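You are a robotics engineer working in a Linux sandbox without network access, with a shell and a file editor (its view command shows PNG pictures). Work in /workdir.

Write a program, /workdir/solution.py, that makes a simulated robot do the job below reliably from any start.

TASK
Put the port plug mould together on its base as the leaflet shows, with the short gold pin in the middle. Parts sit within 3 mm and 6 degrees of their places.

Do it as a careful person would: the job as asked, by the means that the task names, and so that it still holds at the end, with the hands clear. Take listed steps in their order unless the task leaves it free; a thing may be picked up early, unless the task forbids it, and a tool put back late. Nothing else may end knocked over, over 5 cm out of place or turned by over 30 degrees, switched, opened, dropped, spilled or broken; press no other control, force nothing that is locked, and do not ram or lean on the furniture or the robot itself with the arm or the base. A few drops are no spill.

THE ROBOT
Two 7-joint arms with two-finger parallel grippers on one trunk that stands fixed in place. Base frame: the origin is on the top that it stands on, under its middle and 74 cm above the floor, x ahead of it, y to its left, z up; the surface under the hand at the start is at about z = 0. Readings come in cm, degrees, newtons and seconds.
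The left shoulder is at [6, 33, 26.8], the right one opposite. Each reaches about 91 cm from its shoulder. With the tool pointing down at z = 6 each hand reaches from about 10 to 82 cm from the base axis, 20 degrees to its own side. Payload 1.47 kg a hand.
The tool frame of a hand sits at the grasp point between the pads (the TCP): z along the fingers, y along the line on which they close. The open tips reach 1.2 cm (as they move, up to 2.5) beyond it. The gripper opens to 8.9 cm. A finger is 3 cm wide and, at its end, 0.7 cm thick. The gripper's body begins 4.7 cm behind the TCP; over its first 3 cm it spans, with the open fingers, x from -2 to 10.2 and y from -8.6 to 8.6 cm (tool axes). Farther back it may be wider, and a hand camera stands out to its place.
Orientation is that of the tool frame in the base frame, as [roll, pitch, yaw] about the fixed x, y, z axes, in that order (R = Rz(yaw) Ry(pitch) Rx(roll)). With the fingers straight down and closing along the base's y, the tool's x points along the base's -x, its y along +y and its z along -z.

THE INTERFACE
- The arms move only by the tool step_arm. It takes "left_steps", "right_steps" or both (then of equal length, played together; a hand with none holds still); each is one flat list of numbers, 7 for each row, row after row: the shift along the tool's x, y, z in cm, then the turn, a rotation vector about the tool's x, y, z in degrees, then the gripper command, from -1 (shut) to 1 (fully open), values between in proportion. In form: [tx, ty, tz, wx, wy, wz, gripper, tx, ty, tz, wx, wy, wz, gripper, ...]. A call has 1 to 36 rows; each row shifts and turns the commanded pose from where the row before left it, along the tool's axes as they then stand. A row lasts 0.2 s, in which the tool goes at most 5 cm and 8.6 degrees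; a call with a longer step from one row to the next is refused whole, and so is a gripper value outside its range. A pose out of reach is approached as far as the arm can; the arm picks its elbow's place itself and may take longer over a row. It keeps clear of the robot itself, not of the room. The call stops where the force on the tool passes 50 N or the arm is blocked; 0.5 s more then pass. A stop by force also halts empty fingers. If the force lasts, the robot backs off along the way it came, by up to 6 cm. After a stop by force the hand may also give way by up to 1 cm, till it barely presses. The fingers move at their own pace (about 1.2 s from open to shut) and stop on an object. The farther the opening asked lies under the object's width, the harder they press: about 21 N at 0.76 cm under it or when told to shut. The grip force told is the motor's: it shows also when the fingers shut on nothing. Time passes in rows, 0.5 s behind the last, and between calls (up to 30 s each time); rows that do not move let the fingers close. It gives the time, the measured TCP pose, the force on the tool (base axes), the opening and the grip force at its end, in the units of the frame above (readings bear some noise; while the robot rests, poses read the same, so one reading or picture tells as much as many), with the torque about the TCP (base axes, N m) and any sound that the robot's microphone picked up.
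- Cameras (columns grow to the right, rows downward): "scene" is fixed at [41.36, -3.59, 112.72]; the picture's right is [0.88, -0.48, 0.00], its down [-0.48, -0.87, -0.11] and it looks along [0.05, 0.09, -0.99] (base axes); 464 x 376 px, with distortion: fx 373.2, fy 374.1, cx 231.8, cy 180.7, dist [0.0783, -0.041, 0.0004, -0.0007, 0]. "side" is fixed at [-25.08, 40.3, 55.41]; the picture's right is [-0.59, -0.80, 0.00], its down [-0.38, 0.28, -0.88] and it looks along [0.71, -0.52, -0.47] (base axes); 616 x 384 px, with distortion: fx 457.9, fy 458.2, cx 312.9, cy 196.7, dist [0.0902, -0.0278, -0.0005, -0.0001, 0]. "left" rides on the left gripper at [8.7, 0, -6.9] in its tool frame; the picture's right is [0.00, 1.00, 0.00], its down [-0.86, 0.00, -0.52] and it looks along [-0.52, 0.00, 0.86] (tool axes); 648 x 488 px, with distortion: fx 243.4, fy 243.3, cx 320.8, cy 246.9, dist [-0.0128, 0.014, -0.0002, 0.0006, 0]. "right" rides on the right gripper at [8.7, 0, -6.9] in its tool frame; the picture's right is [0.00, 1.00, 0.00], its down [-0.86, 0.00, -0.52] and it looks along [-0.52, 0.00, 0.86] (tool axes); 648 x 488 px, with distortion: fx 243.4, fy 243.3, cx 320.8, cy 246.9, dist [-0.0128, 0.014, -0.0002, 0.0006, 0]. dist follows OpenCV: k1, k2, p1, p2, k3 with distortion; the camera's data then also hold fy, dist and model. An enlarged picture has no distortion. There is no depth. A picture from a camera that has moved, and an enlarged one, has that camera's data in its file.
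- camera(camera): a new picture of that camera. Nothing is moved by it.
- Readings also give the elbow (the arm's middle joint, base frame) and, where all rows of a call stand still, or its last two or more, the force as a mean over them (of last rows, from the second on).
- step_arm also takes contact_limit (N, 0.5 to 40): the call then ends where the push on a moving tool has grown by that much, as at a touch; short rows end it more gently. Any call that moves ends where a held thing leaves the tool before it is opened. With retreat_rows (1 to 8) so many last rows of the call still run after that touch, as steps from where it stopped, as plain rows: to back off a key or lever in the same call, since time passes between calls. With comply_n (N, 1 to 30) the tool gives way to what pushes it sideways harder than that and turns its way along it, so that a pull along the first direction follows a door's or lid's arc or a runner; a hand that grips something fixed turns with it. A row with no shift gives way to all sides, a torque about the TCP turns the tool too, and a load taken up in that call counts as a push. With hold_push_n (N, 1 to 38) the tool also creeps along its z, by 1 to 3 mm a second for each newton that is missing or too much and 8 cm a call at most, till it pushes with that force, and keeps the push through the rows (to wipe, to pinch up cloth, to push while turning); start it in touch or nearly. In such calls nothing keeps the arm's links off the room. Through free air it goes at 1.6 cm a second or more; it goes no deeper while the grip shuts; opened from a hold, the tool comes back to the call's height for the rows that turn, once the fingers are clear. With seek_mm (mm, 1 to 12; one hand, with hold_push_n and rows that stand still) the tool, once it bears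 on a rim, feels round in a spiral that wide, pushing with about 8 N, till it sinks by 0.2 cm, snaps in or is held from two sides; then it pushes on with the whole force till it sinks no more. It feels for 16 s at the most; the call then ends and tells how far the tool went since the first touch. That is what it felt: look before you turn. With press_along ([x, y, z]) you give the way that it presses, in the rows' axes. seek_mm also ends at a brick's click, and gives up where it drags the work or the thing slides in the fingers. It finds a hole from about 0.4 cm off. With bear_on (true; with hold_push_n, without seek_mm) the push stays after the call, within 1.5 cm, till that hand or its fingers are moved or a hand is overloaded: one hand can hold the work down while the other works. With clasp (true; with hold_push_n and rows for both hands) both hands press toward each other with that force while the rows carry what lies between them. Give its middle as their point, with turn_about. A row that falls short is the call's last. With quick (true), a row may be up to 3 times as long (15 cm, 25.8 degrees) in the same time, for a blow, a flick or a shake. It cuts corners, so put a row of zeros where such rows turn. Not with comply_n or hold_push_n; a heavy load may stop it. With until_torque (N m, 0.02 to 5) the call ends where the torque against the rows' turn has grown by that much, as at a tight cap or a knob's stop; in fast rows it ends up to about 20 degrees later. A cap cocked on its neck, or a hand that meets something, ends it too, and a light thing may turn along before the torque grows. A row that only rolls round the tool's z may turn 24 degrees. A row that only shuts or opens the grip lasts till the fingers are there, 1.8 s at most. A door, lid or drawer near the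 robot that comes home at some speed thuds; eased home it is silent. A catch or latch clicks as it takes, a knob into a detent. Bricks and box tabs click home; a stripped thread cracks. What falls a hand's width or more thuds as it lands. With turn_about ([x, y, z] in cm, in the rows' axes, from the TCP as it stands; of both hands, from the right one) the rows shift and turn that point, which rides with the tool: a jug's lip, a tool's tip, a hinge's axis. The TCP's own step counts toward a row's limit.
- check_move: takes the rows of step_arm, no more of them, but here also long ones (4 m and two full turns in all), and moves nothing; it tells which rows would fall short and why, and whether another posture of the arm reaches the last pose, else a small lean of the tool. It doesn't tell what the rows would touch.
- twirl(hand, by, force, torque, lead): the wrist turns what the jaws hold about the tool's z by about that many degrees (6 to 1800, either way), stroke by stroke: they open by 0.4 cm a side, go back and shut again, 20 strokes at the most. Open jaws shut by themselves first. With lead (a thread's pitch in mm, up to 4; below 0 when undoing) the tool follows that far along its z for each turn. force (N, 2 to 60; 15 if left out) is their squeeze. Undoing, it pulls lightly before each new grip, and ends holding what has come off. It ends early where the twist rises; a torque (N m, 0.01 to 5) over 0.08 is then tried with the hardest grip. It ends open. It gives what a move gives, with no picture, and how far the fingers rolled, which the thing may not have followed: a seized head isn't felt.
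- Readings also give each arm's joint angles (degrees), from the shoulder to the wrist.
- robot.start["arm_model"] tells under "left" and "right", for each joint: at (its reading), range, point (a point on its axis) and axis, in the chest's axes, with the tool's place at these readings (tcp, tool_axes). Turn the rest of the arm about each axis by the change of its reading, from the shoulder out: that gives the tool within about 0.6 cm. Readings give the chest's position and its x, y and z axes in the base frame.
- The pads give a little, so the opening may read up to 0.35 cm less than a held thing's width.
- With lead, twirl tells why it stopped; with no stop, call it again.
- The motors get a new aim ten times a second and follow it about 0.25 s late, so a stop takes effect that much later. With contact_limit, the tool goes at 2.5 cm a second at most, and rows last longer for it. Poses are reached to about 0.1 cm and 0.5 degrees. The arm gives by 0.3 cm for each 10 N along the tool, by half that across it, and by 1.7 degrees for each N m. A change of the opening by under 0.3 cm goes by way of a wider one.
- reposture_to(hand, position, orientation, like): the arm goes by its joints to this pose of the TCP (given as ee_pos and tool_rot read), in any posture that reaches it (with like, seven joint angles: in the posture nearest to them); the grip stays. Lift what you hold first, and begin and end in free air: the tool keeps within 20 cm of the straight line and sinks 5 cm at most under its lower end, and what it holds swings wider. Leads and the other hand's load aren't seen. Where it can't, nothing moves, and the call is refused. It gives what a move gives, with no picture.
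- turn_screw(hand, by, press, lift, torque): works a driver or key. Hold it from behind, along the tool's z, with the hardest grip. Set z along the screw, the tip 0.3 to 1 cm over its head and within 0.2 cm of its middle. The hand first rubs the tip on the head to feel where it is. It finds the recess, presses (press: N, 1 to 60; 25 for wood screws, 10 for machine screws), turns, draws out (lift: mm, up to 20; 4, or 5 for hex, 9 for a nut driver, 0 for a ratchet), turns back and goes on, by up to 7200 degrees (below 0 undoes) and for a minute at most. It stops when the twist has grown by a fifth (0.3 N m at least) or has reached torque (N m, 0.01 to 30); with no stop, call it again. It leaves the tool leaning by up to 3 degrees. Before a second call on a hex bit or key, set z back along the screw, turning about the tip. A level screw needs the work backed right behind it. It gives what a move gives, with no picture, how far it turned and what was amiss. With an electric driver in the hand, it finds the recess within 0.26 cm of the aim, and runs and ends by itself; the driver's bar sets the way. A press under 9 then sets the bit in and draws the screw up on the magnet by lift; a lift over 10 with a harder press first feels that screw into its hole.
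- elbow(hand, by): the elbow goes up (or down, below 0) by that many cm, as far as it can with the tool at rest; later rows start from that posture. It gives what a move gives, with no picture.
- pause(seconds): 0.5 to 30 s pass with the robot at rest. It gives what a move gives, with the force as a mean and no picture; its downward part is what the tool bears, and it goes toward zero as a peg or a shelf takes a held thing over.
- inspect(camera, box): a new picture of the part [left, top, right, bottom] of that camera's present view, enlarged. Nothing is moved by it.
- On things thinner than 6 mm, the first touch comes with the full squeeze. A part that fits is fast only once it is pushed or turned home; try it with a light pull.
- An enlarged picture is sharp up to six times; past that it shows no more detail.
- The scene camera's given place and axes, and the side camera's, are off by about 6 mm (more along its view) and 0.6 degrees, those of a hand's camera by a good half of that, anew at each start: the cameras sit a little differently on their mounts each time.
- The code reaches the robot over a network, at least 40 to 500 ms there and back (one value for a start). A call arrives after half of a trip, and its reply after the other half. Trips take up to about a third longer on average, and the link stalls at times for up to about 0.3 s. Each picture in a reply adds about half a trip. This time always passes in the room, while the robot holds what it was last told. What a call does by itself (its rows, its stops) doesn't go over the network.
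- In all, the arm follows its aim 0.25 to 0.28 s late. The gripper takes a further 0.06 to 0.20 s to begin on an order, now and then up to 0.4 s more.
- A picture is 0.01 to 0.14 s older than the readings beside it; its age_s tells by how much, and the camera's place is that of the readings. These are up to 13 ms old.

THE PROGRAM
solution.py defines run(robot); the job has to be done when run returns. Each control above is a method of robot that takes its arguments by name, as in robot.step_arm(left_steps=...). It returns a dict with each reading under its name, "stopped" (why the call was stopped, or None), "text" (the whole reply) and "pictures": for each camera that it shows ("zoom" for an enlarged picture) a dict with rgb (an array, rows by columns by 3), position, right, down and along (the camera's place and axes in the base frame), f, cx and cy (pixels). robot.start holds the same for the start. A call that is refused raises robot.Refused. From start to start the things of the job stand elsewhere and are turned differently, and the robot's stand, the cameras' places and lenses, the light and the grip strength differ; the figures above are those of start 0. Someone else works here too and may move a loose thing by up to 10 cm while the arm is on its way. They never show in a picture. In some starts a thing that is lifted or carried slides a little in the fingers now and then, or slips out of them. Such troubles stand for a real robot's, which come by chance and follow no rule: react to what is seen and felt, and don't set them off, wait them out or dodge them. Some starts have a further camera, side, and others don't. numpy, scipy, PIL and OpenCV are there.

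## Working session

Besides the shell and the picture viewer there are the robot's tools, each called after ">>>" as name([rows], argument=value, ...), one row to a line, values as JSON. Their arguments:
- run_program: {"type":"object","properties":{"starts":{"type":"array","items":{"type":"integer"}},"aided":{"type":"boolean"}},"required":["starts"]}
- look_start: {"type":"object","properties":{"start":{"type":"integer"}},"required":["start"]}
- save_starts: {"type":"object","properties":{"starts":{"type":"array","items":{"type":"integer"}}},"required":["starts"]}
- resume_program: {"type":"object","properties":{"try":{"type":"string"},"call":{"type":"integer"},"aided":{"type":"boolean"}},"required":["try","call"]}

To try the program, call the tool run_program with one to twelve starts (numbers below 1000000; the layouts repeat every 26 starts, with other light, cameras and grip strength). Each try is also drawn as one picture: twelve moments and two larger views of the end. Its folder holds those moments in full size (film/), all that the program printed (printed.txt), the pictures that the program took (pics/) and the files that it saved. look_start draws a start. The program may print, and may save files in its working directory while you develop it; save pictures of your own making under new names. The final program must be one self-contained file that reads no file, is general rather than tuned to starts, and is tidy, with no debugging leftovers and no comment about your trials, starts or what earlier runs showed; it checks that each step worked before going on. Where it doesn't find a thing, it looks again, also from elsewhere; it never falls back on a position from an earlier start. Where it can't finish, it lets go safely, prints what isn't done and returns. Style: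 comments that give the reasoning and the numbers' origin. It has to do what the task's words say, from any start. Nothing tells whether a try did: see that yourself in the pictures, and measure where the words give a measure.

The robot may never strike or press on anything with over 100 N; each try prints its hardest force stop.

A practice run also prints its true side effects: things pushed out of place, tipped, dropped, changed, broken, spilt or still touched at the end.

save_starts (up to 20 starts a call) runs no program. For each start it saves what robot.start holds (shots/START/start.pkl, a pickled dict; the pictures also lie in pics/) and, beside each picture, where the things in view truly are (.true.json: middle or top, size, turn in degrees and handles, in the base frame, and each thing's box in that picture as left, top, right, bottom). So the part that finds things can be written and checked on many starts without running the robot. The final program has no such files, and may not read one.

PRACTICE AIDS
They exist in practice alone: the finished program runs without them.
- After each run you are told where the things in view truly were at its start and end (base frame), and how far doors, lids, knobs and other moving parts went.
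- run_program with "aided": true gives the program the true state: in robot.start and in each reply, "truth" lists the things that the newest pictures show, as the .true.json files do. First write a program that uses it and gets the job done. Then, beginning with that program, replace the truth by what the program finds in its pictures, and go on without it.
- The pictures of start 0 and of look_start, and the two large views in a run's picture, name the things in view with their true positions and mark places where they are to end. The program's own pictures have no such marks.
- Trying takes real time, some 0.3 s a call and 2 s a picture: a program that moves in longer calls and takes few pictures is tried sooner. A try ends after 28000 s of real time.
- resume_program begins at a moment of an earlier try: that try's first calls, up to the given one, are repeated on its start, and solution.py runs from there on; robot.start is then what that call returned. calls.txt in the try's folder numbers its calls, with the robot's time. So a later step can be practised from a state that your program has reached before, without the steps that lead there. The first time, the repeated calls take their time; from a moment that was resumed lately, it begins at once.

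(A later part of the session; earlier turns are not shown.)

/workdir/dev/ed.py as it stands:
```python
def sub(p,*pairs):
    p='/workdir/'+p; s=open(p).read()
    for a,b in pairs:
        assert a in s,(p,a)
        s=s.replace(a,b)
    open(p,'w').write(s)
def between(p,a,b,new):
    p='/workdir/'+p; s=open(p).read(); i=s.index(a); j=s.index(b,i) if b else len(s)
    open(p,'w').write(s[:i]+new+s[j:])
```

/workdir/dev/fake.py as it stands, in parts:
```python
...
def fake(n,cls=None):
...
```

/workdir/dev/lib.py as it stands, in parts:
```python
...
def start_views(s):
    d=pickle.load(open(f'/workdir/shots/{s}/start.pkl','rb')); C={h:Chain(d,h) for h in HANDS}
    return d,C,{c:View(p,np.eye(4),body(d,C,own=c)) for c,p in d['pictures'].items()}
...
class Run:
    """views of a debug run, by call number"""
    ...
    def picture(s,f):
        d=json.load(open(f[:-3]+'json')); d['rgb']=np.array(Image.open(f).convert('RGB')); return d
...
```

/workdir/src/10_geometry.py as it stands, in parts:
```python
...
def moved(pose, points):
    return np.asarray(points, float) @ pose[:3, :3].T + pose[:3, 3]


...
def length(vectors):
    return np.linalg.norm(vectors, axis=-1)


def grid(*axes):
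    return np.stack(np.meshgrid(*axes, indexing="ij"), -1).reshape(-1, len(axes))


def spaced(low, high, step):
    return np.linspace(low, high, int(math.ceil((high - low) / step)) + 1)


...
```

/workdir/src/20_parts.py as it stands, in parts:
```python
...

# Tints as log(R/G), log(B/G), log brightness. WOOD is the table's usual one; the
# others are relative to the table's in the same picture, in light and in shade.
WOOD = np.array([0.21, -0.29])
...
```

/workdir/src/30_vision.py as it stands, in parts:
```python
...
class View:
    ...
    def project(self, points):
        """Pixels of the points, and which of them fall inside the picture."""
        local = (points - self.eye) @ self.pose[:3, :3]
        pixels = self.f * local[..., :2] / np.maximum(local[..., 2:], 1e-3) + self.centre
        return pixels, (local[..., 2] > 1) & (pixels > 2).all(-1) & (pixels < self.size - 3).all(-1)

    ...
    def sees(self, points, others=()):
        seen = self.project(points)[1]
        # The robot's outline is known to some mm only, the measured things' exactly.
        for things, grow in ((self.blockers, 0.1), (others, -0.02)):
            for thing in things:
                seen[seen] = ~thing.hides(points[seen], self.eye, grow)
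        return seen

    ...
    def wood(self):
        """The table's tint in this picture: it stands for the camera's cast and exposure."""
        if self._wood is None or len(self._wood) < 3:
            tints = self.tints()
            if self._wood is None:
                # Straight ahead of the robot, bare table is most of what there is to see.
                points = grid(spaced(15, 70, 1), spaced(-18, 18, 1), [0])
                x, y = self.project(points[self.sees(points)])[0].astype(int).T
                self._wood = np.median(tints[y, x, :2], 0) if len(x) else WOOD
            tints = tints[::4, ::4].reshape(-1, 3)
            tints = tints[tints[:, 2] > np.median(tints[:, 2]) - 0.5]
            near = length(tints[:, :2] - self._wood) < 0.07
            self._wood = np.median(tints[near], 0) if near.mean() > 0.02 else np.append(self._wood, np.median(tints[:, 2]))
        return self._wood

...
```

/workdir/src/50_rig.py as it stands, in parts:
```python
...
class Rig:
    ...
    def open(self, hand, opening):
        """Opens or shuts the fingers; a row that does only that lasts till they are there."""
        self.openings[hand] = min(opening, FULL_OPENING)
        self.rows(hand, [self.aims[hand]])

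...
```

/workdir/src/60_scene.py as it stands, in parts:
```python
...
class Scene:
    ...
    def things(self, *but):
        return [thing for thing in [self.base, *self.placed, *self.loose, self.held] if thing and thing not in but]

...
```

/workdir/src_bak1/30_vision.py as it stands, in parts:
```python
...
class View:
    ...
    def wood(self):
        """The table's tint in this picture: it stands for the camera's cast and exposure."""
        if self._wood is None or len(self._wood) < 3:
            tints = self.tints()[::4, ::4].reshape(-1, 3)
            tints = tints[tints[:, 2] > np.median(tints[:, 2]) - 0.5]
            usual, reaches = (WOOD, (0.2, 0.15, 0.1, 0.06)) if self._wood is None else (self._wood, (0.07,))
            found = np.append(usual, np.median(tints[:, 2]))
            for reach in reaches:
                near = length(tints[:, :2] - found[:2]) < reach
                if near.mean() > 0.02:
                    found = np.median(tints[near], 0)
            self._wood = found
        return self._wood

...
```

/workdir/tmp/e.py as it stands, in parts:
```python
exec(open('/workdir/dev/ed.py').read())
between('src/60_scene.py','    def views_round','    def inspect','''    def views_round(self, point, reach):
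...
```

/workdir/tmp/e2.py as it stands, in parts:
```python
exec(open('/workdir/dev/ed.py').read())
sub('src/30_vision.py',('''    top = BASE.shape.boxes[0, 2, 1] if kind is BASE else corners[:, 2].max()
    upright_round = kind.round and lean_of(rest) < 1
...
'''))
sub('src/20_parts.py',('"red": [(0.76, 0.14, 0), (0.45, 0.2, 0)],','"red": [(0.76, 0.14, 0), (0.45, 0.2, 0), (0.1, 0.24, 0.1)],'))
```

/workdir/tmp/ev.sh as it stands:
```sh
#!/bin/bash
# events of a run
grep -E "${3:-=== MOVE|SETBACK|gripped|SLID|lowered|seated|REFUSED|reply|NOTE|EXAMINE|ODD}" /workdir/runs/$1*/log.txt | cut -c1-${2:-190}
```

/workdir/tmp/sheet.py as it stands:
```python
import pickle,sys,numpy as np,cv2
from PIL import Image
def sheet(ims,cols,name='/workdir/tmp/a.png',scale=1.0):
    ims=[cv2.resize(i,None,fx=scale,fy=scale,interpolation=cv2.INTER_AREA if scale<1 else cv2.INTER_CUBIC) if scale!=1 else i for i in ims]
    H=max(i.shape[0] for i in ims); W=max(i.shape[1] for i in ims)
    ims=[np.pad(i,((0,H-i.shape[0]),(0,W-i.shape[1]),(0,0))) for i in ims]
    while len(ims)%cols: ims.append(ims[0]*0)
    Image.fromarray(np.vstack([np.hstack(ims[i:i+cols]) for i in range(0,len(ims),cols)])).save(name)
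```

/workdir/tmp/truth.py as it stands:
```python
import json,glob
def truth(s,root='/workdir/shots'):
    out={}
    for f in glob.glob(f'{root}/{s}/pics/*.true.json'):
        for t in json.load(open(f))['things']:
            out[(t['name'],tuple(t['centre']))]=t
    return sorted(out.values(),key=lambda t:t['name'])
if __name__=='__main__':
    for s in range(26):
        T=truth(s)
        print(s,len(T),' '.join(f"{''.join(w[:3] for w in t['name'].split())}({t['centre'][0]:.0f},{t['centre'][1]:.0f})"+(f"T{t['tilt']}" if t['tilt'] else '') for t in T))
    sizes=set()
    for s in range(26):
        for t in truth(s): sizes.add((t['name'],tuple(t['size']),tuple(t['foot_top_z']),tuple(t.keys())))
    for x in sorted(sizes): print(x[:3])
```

View /workdir/runs/025_start1058/pics/000_scene.png

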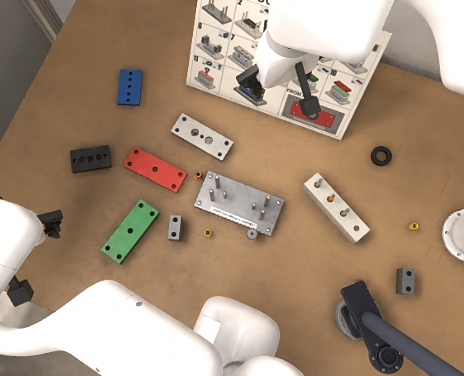

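```bash
cd /workdir; grep -E "fit " runs/025_start1058/log.txt | cut -c1-210 | awk '{k=$5; c[k]++; if (c[k]<=7) print}' | head -70; ls runs/025_start1058/pics | head -30 | tr '\n' ' '
```

```text
[0 t0 c1] fit base [0] (35.13,13.80,0.13 yaw44.4 lean0.0) d [0.13 0.1  0.13] [-0.   -0.   -0.55] share 0.82 n398
[0 t0 c1] fit base [0] (37.99,16.56,0.01 yaw44.8 lean0.0) d [ 0.19 -0.04  0.01] [ 0.   -0.   -0.18] share 0.26 n399
[0 t0 c1] fit base [0] (38.53,17.10,0.03 yaw44.7 lean0.0) d [ 0.12 -0.1   0.03] [-0.   -0.   -0.28] share 0.27 n399
[0 t0 c1] fit base [0] (39.07,15.63,0.02 yaw34.7 lean0.0) d [ 0.07 -0.08  0.02] [ 0.    0.   -0.31] share 0.28 n399
[0 t0 c1] fit base [0] (32.29,10.95,-0.00 yaw44.1 lean0.0) d [-0.1  -0.23 -0.  ] [0.   0.   1.62] share 0.39 n397
[0 t0 c2] fit base [0] (31.68,10.38,0.01 yaw44.0 lean0.0) d [-0.12 -0.21  0.01] [-0.   -0.    1.54] share 0.30 n396
[0 t0 c2] fit base [0] (31.00,9.68,-0.00 yaw44.2 lean0.0) d [-0.21 -0.03 -0.  ] [-0.   -0.    1.74] share 0.21 n396
[0 t0 c4] fit other [0, 0, 0] (53.74,-0.83,0.52 yaw-134.6 lean61.2) d [-0.98  1.22  0.  ] [0.  0.  0.9] share 0.88 n357
[43 t61 c9] fit cavity_plate [43] (38.54,40.55,0.01 yaw120.8 lean0.0) d [-0.04  0.05  0.01] [ 0.  -0.   0.8] share 0.99 n147
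[44 t61 c9] fit cavity_plate [44] (40.84,36.69,-0.01 yaw120.8 lean0.0) d [ 0.06  0.06 -0.01] [-0.  -0.   0.8] share 0.25 n189
[44 t61 c9] fit cavity_plate [44] (41.26,35.99,-0.01 yaw120.8 lean0.0) d [-0.01 -0.15 -0.01] [-0.   -0.   -2.16] share 0.26 n189
[44 t61 c9] fit cavity_plate [44] (40.00,38.09,-0.02 yaw120.8 lean0.0) d [-0.04 -0.02 -0.02] [-0.  -0.   0.8] share 0.26 n183
[45 t61 c9] fit cavity_plate [45] (37.60,42.13,-0.03 yaw120.8 lean0.0) d [ 0.07 -0.14 -0.03] [-0.   -0.    0.77] share 0.41 n128
[45 t61 c9] fit cavity_plate [45] (36.83,43.41,-0.04 yaw120.7 lean0.0) d [ 0.05  0.03 -0.04] [ 0.   -0.    0.74] share 0.33 n117
[45 t61 c9] fit cavity_plate [45] (36.14,44.57,-0.04 yaw120.7 lean0.0) d [ 0.11  0.07 -0.04] [ 0.   -0.    0.73] share 0.31 n108
[46 t61 c9] fit cover_plate [46] (50.54,29.79,-0.01 yaw39.3 lean0.0) d [ 0.02 -0.1  -0.01] [0.   0.   0.27] share 1.00 n190
[47 t61 c10] fit retainer_plate [47] (73.47,27.81,0.06 yaw154.2 lean0.0) d [ 0.07 -0.07  0.06] [ 0.    0.   -0.81] share 1.00 n162
[47 t61 c10] fit retainer_plate [47] (71.92,28.56,0.09 yaw154.2 lean0.0) d [-0.   -0.06  0.09] [ 0.   -0.   -0.85] share 0.47 n162
[48 t61 c11] fit core_insert [48] (40.07,8.35,-0.00 yaw-0.0 lean0.0) d [ 0.1   0.09 -0.  ] [-0. -0. -0.] share 0.18 n65
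[49 t61 c11] fit core_insert [49] (28.35,3.02,-0.00 yaw-0.0 lean0.0) d [ 0.15  0.29 -0.  ] [-0.  0. -0.] share 0.08 n92
[49 t61 c11] fit core_insert [49] (28.56,3.71,-0.00 yaw0.0 lean0.0) d [ 0.01  0.1  -0.  ] [-0.  0.  0.] share 0.10 n83
[49 t61 c11] fit core_insert [49] (28.41,5.94,0.00 yaw0.0 lean0.0) d [-0.14 -0.11  0.  ] [ 0. -0.  0.] share 0.16 n45
[50 t61 c11] fit core_insert [50] (-31.51,0.23,0.00 yaw0.0 lean0.0) d [-0.03  0.    0.  ] [ 0. -0.  0.] share 0.14 n102
[50 t61 c11] fit core_insert [50] (-30.85,-0.33,-0.00 yaw0.0 lean0.0) d [ 0.05  0.02 -0.  ] [ 0. -0.  0.] share 0.11 n102
[50 t61 c11] fit core_insert [50] (-31.27,-0.03,0.00 yaw0.0 lean0.0) d [ 0.02 -0.06  0.  ] [ 0. -0.  0.] share 0.15 n102
[60 t61 c13] fit spring [60] (30.77,23.93,-0.00 yaw-0.0 lean0.0) d [-0.02  0.01 -0.  ] [-0.  0. -0.] share 0.76 n100
[61 t61 c13] fit spring [61] (12.80,-21.84,-0.00 yaw-0.0 lean0.0) d [ 0.   -0.01 -0.  ] [ 0.  0. -0.] share 0.60 n90
[61 t61 c13] fit spring [61] (12.95,-21.44,-0.00 yaw-0.0 lean0.0) d [ 0.04  0.05 -0.  ] [-0.  0. -0.] share 0.51 n90
[62 t61 c13] fit spring [62] (12.81,-21.82,-0.00 yaw-0.0 lean0.0) d [-0.02 -0.1  -0.  ] [ 0.  0. -0.] share 0.60 n90
[62 t61 c13] fit spring [62] (12.99,-21.44,0.00 yaw0.0 lean0.0) d [ 0.05 -0.06  0.  ] [-0.  0.  0.] share 0.54 n90
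[63 t61 c13] fit spring [63] (12.80,-21.85,-0.00 yaw0.0 lean0.0) d [ 0.05 -0.03 -0.  ] [-0. -0.  0.] share 0.56 n90
[63 t61 c13] fit spring [63] (12.96,-21.42,-0.00 yaw-0.0 lean0.0) d [ 0.09  0.05 -0.  ] [-0.  0. -0.] share 0.49 n90
[215 t192 c45] fit sprue_bush [215] (68.44,26.69,0.00 yaw0.0 lean0.0) d [0.18 0.02 0.  ] [-0.  0.  0.] share 0.37 n27
[216 t192 c45] fit sprue_bush [216] (64.83,23.84,-0.00 yaw0.0 lean0.0) d [-0.07  0.09 -0.  ] [-0. -0.  0.] share 0.14 n63
[216 t192 c45] fit sprue_bush [216] (65.32,24.02,-0.00 yaw0.0 lean0.0) d [-0.05 -0.2  -0.  ] [ 0. -0.  0.] share 0.14 n56
[216 t192 c45] fit sprue_bush [216] (66.70,26.99,0.00 yaw0.0 lean0.0) d [0.08 0.11 0.  ] [0. 0. 0.] share 0.13 n47
[380 t332 c78] fit pin_rack [371, 374, 377, 380] (57.76,15.04,13.47 yaw163.9 lean70.0) d [-0.04 -0.04  0.05] [-0.64  0.81  0.38] share 0.38 n32
[380 t332 c78] fit pin_rack [371, 374, 377, 380] (61.28,16.36,12.10 yaw163.9 lean70.0) d [-0.07 -0.03 -0.01] [-0.63  0.81  0.41] share 0.42 n33
[380 t332 c78] fit pin_rack [371, 374, 377, 380] (62.30,38.48,13.32 yaw134.3 lean73.8) d [-0.11  0.02  0.05] [0.03 0.87 0.22] share 0.31 n147
[380 t332 c78] fit pin_rack [371, 374, 377, 380] (61.37,34.76,12.21 yaw133.7 lean74.0) d [-0.12  0.02  0.07] [-0.32  0.53 -0.36] share 0.33 n152
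[380 t332 c78] fit pin_rack [371, 374, 377, 380] (58.82,36.18,12.21 yaw143.0 lean67.3) d [-0.06  0.03 -0.02] [-0.69 -1.07 -0.02] share 0.10 n61
[380 t332 c78] fit pin_rack [371, 374, 377, 380] (62.36,37.23,10.67 yaw143.0 lean67.3) d [-0.03  0.01  0.04] [-0.69 -1.07 -0.02] share 0.10 n61
[380 t332 c79] fit pin_rack [371, 374, 377, 380] (58.53,13.15,10.06 yaw157.0 lean86.0) d [-0.01 -0.02  0.05] [-1.19  0.12 -0.61] share 0.10 n109
[380 t332 c82] fit core_plate [371, 374, 377, 380] (57.43,24.52,9.75 yaw-149.0 lean71.2) d [-0.14 -0.07 -0.03] [-0.79  0.98  0.42] share 0.32 n56
[380 t332 c82] fit core_plate [371, 374, 377, 380] (58.79,23.46,9.20 yaw-148.8 lean71.6) d [-0.03  0.03 -0.  ] [-1.36  0.93  0.15] share 0.20 n61
[380 t332 c82] fit core_plate [371, 374, 377, 380] (59.42,13.00,8.53 yaw176.9 lean72.6) d [-0.02  0.    0.02] [-0.49 -0.47 -0.98] share 0.52 n63
[380 t332 c82] fit core_plate [371, 374, 377, 380] (58.35,14.34,9.07 yaw176.9 lean72.6) d [-0.    0.03 -0.  ] [-0.48 -0.48 -0.97] share 0.52 n63
[380 t332 c82] fit core_plate [371, 374, 377, 380] (58.49,36.63,8.52 yaw139.4 lean74.6) d [ 0.01 -0.05 -0.03] [0.37 0.06 0.3 ] share 0.48 n62
[380 t332 c82] fit core_plate [371, 374, 377, 380] (58.95,38.30,8.99 yaw139.4 lean74.6) d [-0.   -0.05 -0.02] [0.37 0.06 0.3 ] share 0.39 n77
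[380 t332 c82] fit core_plate [371, 374, 377, 380] (57.71,15.04,8.69 yaw94.0 lean74.0) d [-0.09  0.12 -0.05] [-1.24  0.91  0.28] share 0.17 n187
[380 t332 c85] fit ejector_plate [371, 374, 377, 380] (61.14,12.14,5.31 yaw172.6 lean70.6) d [0.   0.06 0.  ] [-0.32 -0.56 -0.31] share 0.27 n84
[380 t332 c85] fit ejector_plate [371, 374, 377, 380] (61.97,12.90,4.91 yaw172.6 lean70.6) d [0.01 0.05 0.01] [-0.32 -0.56 -0.31] share 0.30 n77
[380 t332 c85] fit ejector_plate [371, 374, 377, 380] (61.63,12.60,5.58 yaw-172.2 lean66.8) d [ 0.03 -0.01 -0.01] [-0.42  0.17 -0.34] share 0.15 n75
[380 t332 c85] fit ejector_plate [371, 374, 377, 380] (62.34,13.44,5.11 yaw-172.2 lean66.8) d [ 0.03 -0.01 -0.02] [-0.42  0.17 -0.34] share 0.16 n70
[380 t332 c85] fit ejector_plate [371, 374, 377, 380] (70.43,11.90,4.22 yaw-161.2 lean84.7) d [ 0.05  0.16 -0.09] [ 1.87 -1.5  -1.16] share 0.22 n476
[380 t332 c86] fit ejector_plate [371, 374, 377, 380] (71.13,12.76,4.14 yaw-158.8 lean83.7) d [ 0.02  0.09 -0.02] [ 1.26 -0.67 -1.12] share 0.23 n302
[380 t332 c86] fit ejector_plate [371, 374, 377, 380] (71.08,12.73,4.70 yaw105.2 lean90.0) d [-0.05 -0.03  0.  ] [ 0.    0.   -0.32] share 0.20 n248
[380 t332 c89] fit spacer_block [371, 374, 377, 380] (67.22,9.31,3.85 yaw149.3 lean83.1) d [-0.07  0.02  0.05] [-1.91 -2.37 -1.43] share 0.40 n260
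[380 t332 c89] fit spacer_block [371, 374, 377, 380] (69.67,13.16,4.40 yaw149.3 lean83.1) d [ 0.01 -0.03  0.02] [-1.91 -2.37 -1.43] share 0.40 n260
[380 t332 c89] fit spacer_block [371, 374, 377, 380] (59.55,14.96,5.72 yaw33.3 lean76.7) d [-0.03 -0.    0.01] [ 0.27 -0.09  0.38] share 0.13 n23
[380 t332 c89] fit spacer_block [371, 374, 377, 380] (60.95,10.71,4.66 yaw33.3 lean76.7) d [ 0.    0.01 -0.  ] [ 0.27 -0.09  0.38] share 0.13 n23
[380 t332 c89] fit spacer_block [371, 374, 377, 380] (68.14,11.52,5.10 yaw136.8 lean62.3) d [ 0.09 -0.12  0.13] [1.31 2.8  3.75] share 0.24 n216
[380 t332 c89] fit spacer_block [371, 374, 377, 380] (71.17,14.26,2.96 yaw134.9 lean62.7) d [-0.16  0.12  0.04] [2.21 2.94 1.88] share 0.24 n228
[380 t332 c89] fit spacer_block [371, 374, 377, 380] (60.02,15.03,4.60 yaw4.9 lean88.5) d [ 0.04  0.03 -0.05] [-0.57  0.03  0.28] share 0.26 n50
[380 t332 c92] fit locating_ring [371, 374, 377, 380] (70.38,13.10,2.10 yaw-31.6 lean83.3) d [ 0.12 -0.06 -0.08] [-0.38  0.16 -0.57] share 0.20 n132
[380 t332 c92] fit locating_ring [371, 374, 377, 380] (69.77,12.18,2.18 yaw-33.7 lean83.7) d [ 0.13 -0.02 -0.13] [-0.13 -0.25 -2.55] share 0.25 n212
[380 t332 c92] fit locating_ring [371, 374, 377, 380] (58.72,12.92,1.15 yaw-86.4 lean46.1) d [ 0.04 -0.08  0.  ] [-0.2  -0.21 -0.13] share 0.00 n0
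[380 t332 c92] fit locating_ring [371, 374, 377, 380] (57.93,13.17,1.95 yaw-86.4 lean46.1) d [ 0.03 -0.08 -0.  ] [-0.2  -0.21 -0.13] share 0.00 n0
[380 t332 c92] fit locating_ring [371, 374, 377, 380] (67.49,12.87,1.83 yaw-107.9 lean60.4) d [ 0.08 -0.03  0.02] [ 0.34  0.19 -0.22] share 0.24 n169
[380 t332 c92] fit locating_ring [371, 374, 377, 380] (68.24,12.21,2.35 yaw-108.1 lean61.3) d [ 0.08 -0.04 -0.04] [0.73 1.09 0.29] share 0.28 n129
000_left.json 000_left.png 000_right.json 000_right.png 000_scene.json 000_scene.png 000_side.json 000_side.png 007_zoom.json 007_zoom.png 010_zoom.json 010_zoom.png 014_zoom.json 014_zoom.png 018_zoom.json 018_zoom.png 021_zoom.json 021_zoom.png 030_zoom.json 030_zoom.png 033_zoom.json 033_zoom.png 037_zoom.json 037_zoom.png 040_zoom.json 040_zoom.png 044_zoom.json 044_zoom.png 047_zoom.json 047_zoom.png 
```

```bash
cd /workdir; export OMP_NUM_THREADS=1; cat > tmp/t67.py <<'E'
exec(open('/workdir/dev/lib.py').read())
R=Run('025_start1058')
for c,v in R.first.items(): print(c,v.wood)
W=[]
for n in sorted(int(os.path.basename(d)) for d in glob.glob('/workdir/shots/*')):
    d,C,V=start_views(n)
    for c,v in V.items(): W.append((n,c,*v.wood))
A=np.array([w[2:] for w in W]); print(np.percentile(A,[0,1,5,50,95,99,100],axis=0))
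for w in W:
    if length(np.array(w[2:4])-WOOD)>0.17: print(w[0],w[1],np.round(w[2:],2))
sheet([R.first['right'].rgb,R.first['left'].rgb],2,scale=0.8)
E
python3 tmp/t67.py
```

```text
left [ 0.057 -0.096  4.938]
right [ 0.206 -0.23   4.836]
scene [ 0.248 -0.313  4.797]
[[-0.068 -0.405  4.491]
 [ 0.081 -0.379  4.595]
 [ 0.144 -0.357  4.663]
 [ 0.208 -0.276  4.954]
 [ 0.262 -0.191  5.136]
 [ 0.303 -0.098  5.225]
 [ 0.344  0.003  5.262]]
18 left [ 0.13 -0.11  4.89]
20 right [ 0.09 -0.08  4.88]
20 side [ 0.1  -0.13  4.8 ]
35 side [ 0.11 -0.13  5.1 ]
44 left [ 0.06 -0.07  4.9 ]
46 side [ 0.06 -0.09  4.64]
72 right [-0.07  0.    4.86]
82 side [ 0.07 -0.16  5.06]
```

View /workdir/tmp/a.png

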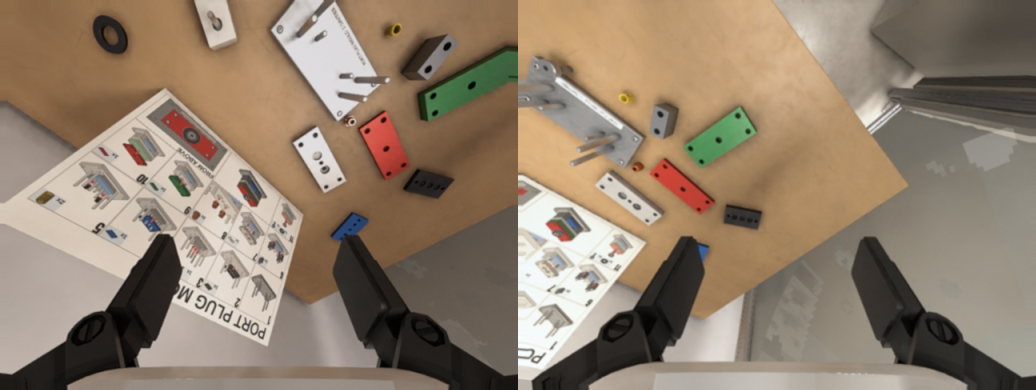

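```bash
cd /workdir; export OMP_NUM_THREADS=1; python3 - <<'E'
exec(open('dev/ed.py').read())
between('src/30_vision.py','            tints = self.tints()\n            if self._wood is None:','            near = length(tints','''            tints = self.tints()[::4, ::4].reshape(-1, 3)
            tints = tints[tints[:, 2] > np.median(tints[:, 2]) - 0.5]
            if self._wood is None:
                # Whatever the cast, the table is the warmest of the large surfaces, and fills over a sixth of a first picture.
                warmth = tints[:, :2] @ WOOD
                self._wood = np.median(tints[(warmth >= np.quantile(warmth, 0.86)) & (warmth <= np.quantile(warmth, 0.92)), :2], 0)
''')
sub('src/20_parts.py',("WOOD is the table's usual one; the\n# others are relative","WOOD is the table's usual one; the\n# others are relative"))
E
cat > tmp/t67.py <<'E'
exec(open('/workdir/dev/fake.py').read())
E=[]
for n in sorted(int(os.path.basename(d)) for d in glob.glob('/workdir/shots/*')):
    if n not in B: continue
    s=fake(n)
    for c,v in s.rig.first.items():
        P=moved(s.table,grid(spaced(-55,55,1),spaced(-33,45,1),[0])); P=P[v.sees(P,s.things()+s.room)]
        x,y=v.project(P)[0].astype(int).T; t=v.tints(); m=np.zeros(t.shape[:2],bool); m[y,x]=1; true=np.median(t[m],0)
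        frac=(length(t[...,:2]-true[:2])<0.07).mean()
        E.append((*(v.wood-true),frac,*true))
        if length(v.wood[:2]-true[:2])>0.03: print(n,c,v.wood,true,frac)
print(len(E)); print(np.percentile(E,[0,1,5,50,95,99,100],axis=0))
print(Run('025_start1058').first['left'].wood)
E
python3 tmp/t67.py
```

```text
104
[[-0.012 -0.012 -0.049  0.172  0.14  -0.394  4.529]
 [-0.008 -0.009 -0.038  0.174  0.149 -0.389  4.581]
 [-0.007 -0.006 -0.025  0.204  0.164 -0.359  4.671]
 [-0.002  0.001  0.015  0.34   0.216 -0.299  4.888]
 [ 0.003  0.013  0.091  0.451  0.273 -0.231  5.053]
 [ 0.004  0.019  0.115  0.547  0.276 -0.213  5.098]
 [ 0.008  0.021  0.142  0.568  0.302 -0.193  5.196]]
[ 0.211 -0.317  5.014]
```

```bash
cd /workdir; export OMP_NUM_THREADS=1; ls runs/025_start1053/state* runs/025_start1056/state* | tr '\n' ' '; tmp/ev.sh 025_start1053 200 'NOTE|SETB|=== MOVE' | sed -n '8,30p' | cut -c1-220;  tmp/ev.sh 025_start1056 200 'NOTE|SETB|=== MOVE' | head -12
```

```text
runs/025_start1053/state0129.pkl runs/025_start1053/state0237.pkl runs/025_start1053/state0431.pkl runs/025_start1053/state0476.pkl runs/025_start1053/state0521.pkl runs/025_start1053/state0566.pkl runs/025_start1053/state0611.pkl runs/025_start1053/state0657.pkl runs/025_start1053/state0702.pkl runs/025_start1053/state0748.pkl runs/025_start1056/state0176.pkl runs/025_start1056/state0221.pkl runs/025_start1056/state0254.pkl runs/025_start1056/state0298.pkl runs/025_start1056/state0343.pkl runs/025_start1056/state0376.pkl runs/025_start1056/state0421.pkl runs/025_start1056/state0465.pkl [203 t269 c44] === MOVE ejector plate left (69.47,26.45,0.06 yaw79.8 lean0.0) rest 0 tool (69.47,26.45,2.39 yaw79.8 lean0.0) seat
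[218 t291 c45] SETBACK stopped in row 8 (left hand): the held thing left the tool; the commanded pose is now the measured one
[221 t295 c45] NOTE SEARCH ejector plate {'ejector plate': array([69.45, 26.38, 16.83])}
[237 t313 c51] NOTE FOUND [('(69.48,26.81,-0.00 yaw71.4 lean0.0)', array([69.48, 26.81,  0.6 ]), 0, 0, 0.0)]
[237 t313 c51] NOTE TRUTH ejector plate [69.5, 26.8, 0.6] tilt 0 yaw -109.0 [0.0, 1.2]
[237 t313 c51] === MOVE ejector plate left (69.48,26.81,-0.00 yaw71.4 lean0.0) rest 0 tool (69.48,26.81,2.39 yaw71.4 lean0.0) seat
[272 t363 c54] === MOVE gold pin left (21.23,-3.91,2.46 yaw7.0 lean0.0) rest 0 tool (21.23,-3.91,8.81 yaw-23.0 lean0.0) seat
[312 t414 c59] === MOVE ejector pin left (25.65,-3.42,2.46 yaw7.0 lean0.0) rest 0 tool (25.65,-3.42,10.01 yaw-23.0 lean0.0) seat
[346 t460 c64] === MOVE ejector pin left (16.69,-4.52,2.46 yaw7.0 lean0.0) rest 0 tool (16.69,-4.52,10.01 yaw-38.0 lean0.0) seat
[369 t493 c66] NOTE DROP ejector pin mould (47.31,0.51,11.46 yaw0.1 lean0.3)
[371 t496 c66] SETBACK let go on purpose
[385 t510 c68] NOTE SEARCH ejector pin {'ejector pin': array([47.31,  0.51, 11.46])}
[431 t579 c87] NOTE FOUND [('(47.54,0.59,3.18 yaw-152.3 lean89.9)', array([50.55,  2.17,  3.18]), 1, 3, 2.48)]
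[431 t579 c87] NOTE TRUTH ejector pin [51.5, 0.6, 5.8] tilt 0 yaw -149.0 [2.4, 9.2]
[431 t579 c87] NOTE TRUTH ejector pin [50.6, 2.2, 3.2] tilt 90 yaw -63.0 [2.4, 4.0]
[431 t579 c98] SETBACK no way to take up the ejector pin
[432 t596 c98] NOTE SEARCH ejector pin {'ejector pin': array([50.55,  2.17,  3.18])}
[476 t657 c114] NOTE FOUND [('(47.58,0.56,3.09 yaw-152.2 lean89.9)', array([50.58,  2.15,  3.09]), 1, 3, 2.39)]
[476 t657 c114] NOTE TRUTH ejector pin [51.5, 0.6, 5.8] tilt 0 yaw -149.0 [2.4, 9.2]
[476 t657 c114] NOTE TRUTH ejector pin [50.6, 2.2, 3.2] tilt 90 yaw -63.0 [2.4, 4.0]
[476 t657 c124] SETBACK no way to take up the ejector pin
[477 t673 c124] NOTE SEARCH ejector pin {'ejector pin': array([50.58,  2.15,  3.09])}
[521 t731 c140] NOTE FOUND [('(47.57,0.60,3.17 yaw-152.2 lean90.0)', array([50.58,  2.19,  3.17]), 1, 3, 2.47)]
[76 t80 c21] === MOVE ejector plate left (71.04,25.75,-0.01 yaw119.4 lean0.0) rest 0 tool (71.04,25.75,2.39 yaw-60.6 lean0.0) seat
[111 t126 c23] === MOVE gold pin left (31.23,-0.60,2.60 yaw30.0 lean0.0) rest 0 tool (31.23,-0.60,8.81 yaw-150.0 lean0.0) seat
[127 t145 c24] NOTE DROP gold pin lift (31.28,-0.56,20.73 yaw-149.8 lean0.1)
[129 t147 c24] SETBACK let go on purpose
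[131 t150 c24] NOTE SEARCH gold pin {'gold pin': array([31.28, -0.56, 20.72])}
[176 t208 c41] NOTE FOUND [('(28.56,2.05,0.77 yaw-156.0 lean86.0)', array([31.11,  3.18,  0.57]), 1, 0, 0.0)]
[176 t208 c41] NOTE TRUTH sprue puller [31.1, 3.2, 0.6] tilt 93 yaw -60.0 [-0.6, 1.7]
[176 t208 c174] SETBACK no way to take up the gold pin
[177 t239 c174] NOTE SEARCH gold pin {'gold pin': array([31.11,  3.18,  0.57])}
[221 t295 c192] NOTE FOUND [('(28.56,2.07,0.77 yaw-156.1 lean86.0)', array([31.11,  3.2 ,  0.57]), 1, 0, 0.0)]
[221 t295 c192] NOTE TRUTH sprue puller [31.1, 3.2, 0.6] tilt 93 yaw -60.0 [-0.6, 1.7]
[221 t295 c330] SETBACK no way to take up the gold pin
```

```bash
cd /workdir && wc -l src/*.py && ls runs | tail -20
```

```text
   218 src/10_geometry.py
   198 src/20_parts.py
   132 src/25_body.py
   361 src/30_vision.py
   174 src/35_hunt.py
   386 src/40_plan.py
   158 src/50_rig.py
   350 src/60_scene.py
   197 src/65_choose.py
   245 src/70_hands.py
   137 src/80_job.py
  2556 total
023_start1019
023_start1020
023_start1021
023_start1022
023_start1023
023_start1025
023_start1026
024_start0
025_start1050
025_start1053
025_start1054
025_start1055
025_start1056
025_start1057
025_start1058
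025_start1059
025_start1060
025_start1061
025_start1062
025_start1063
```

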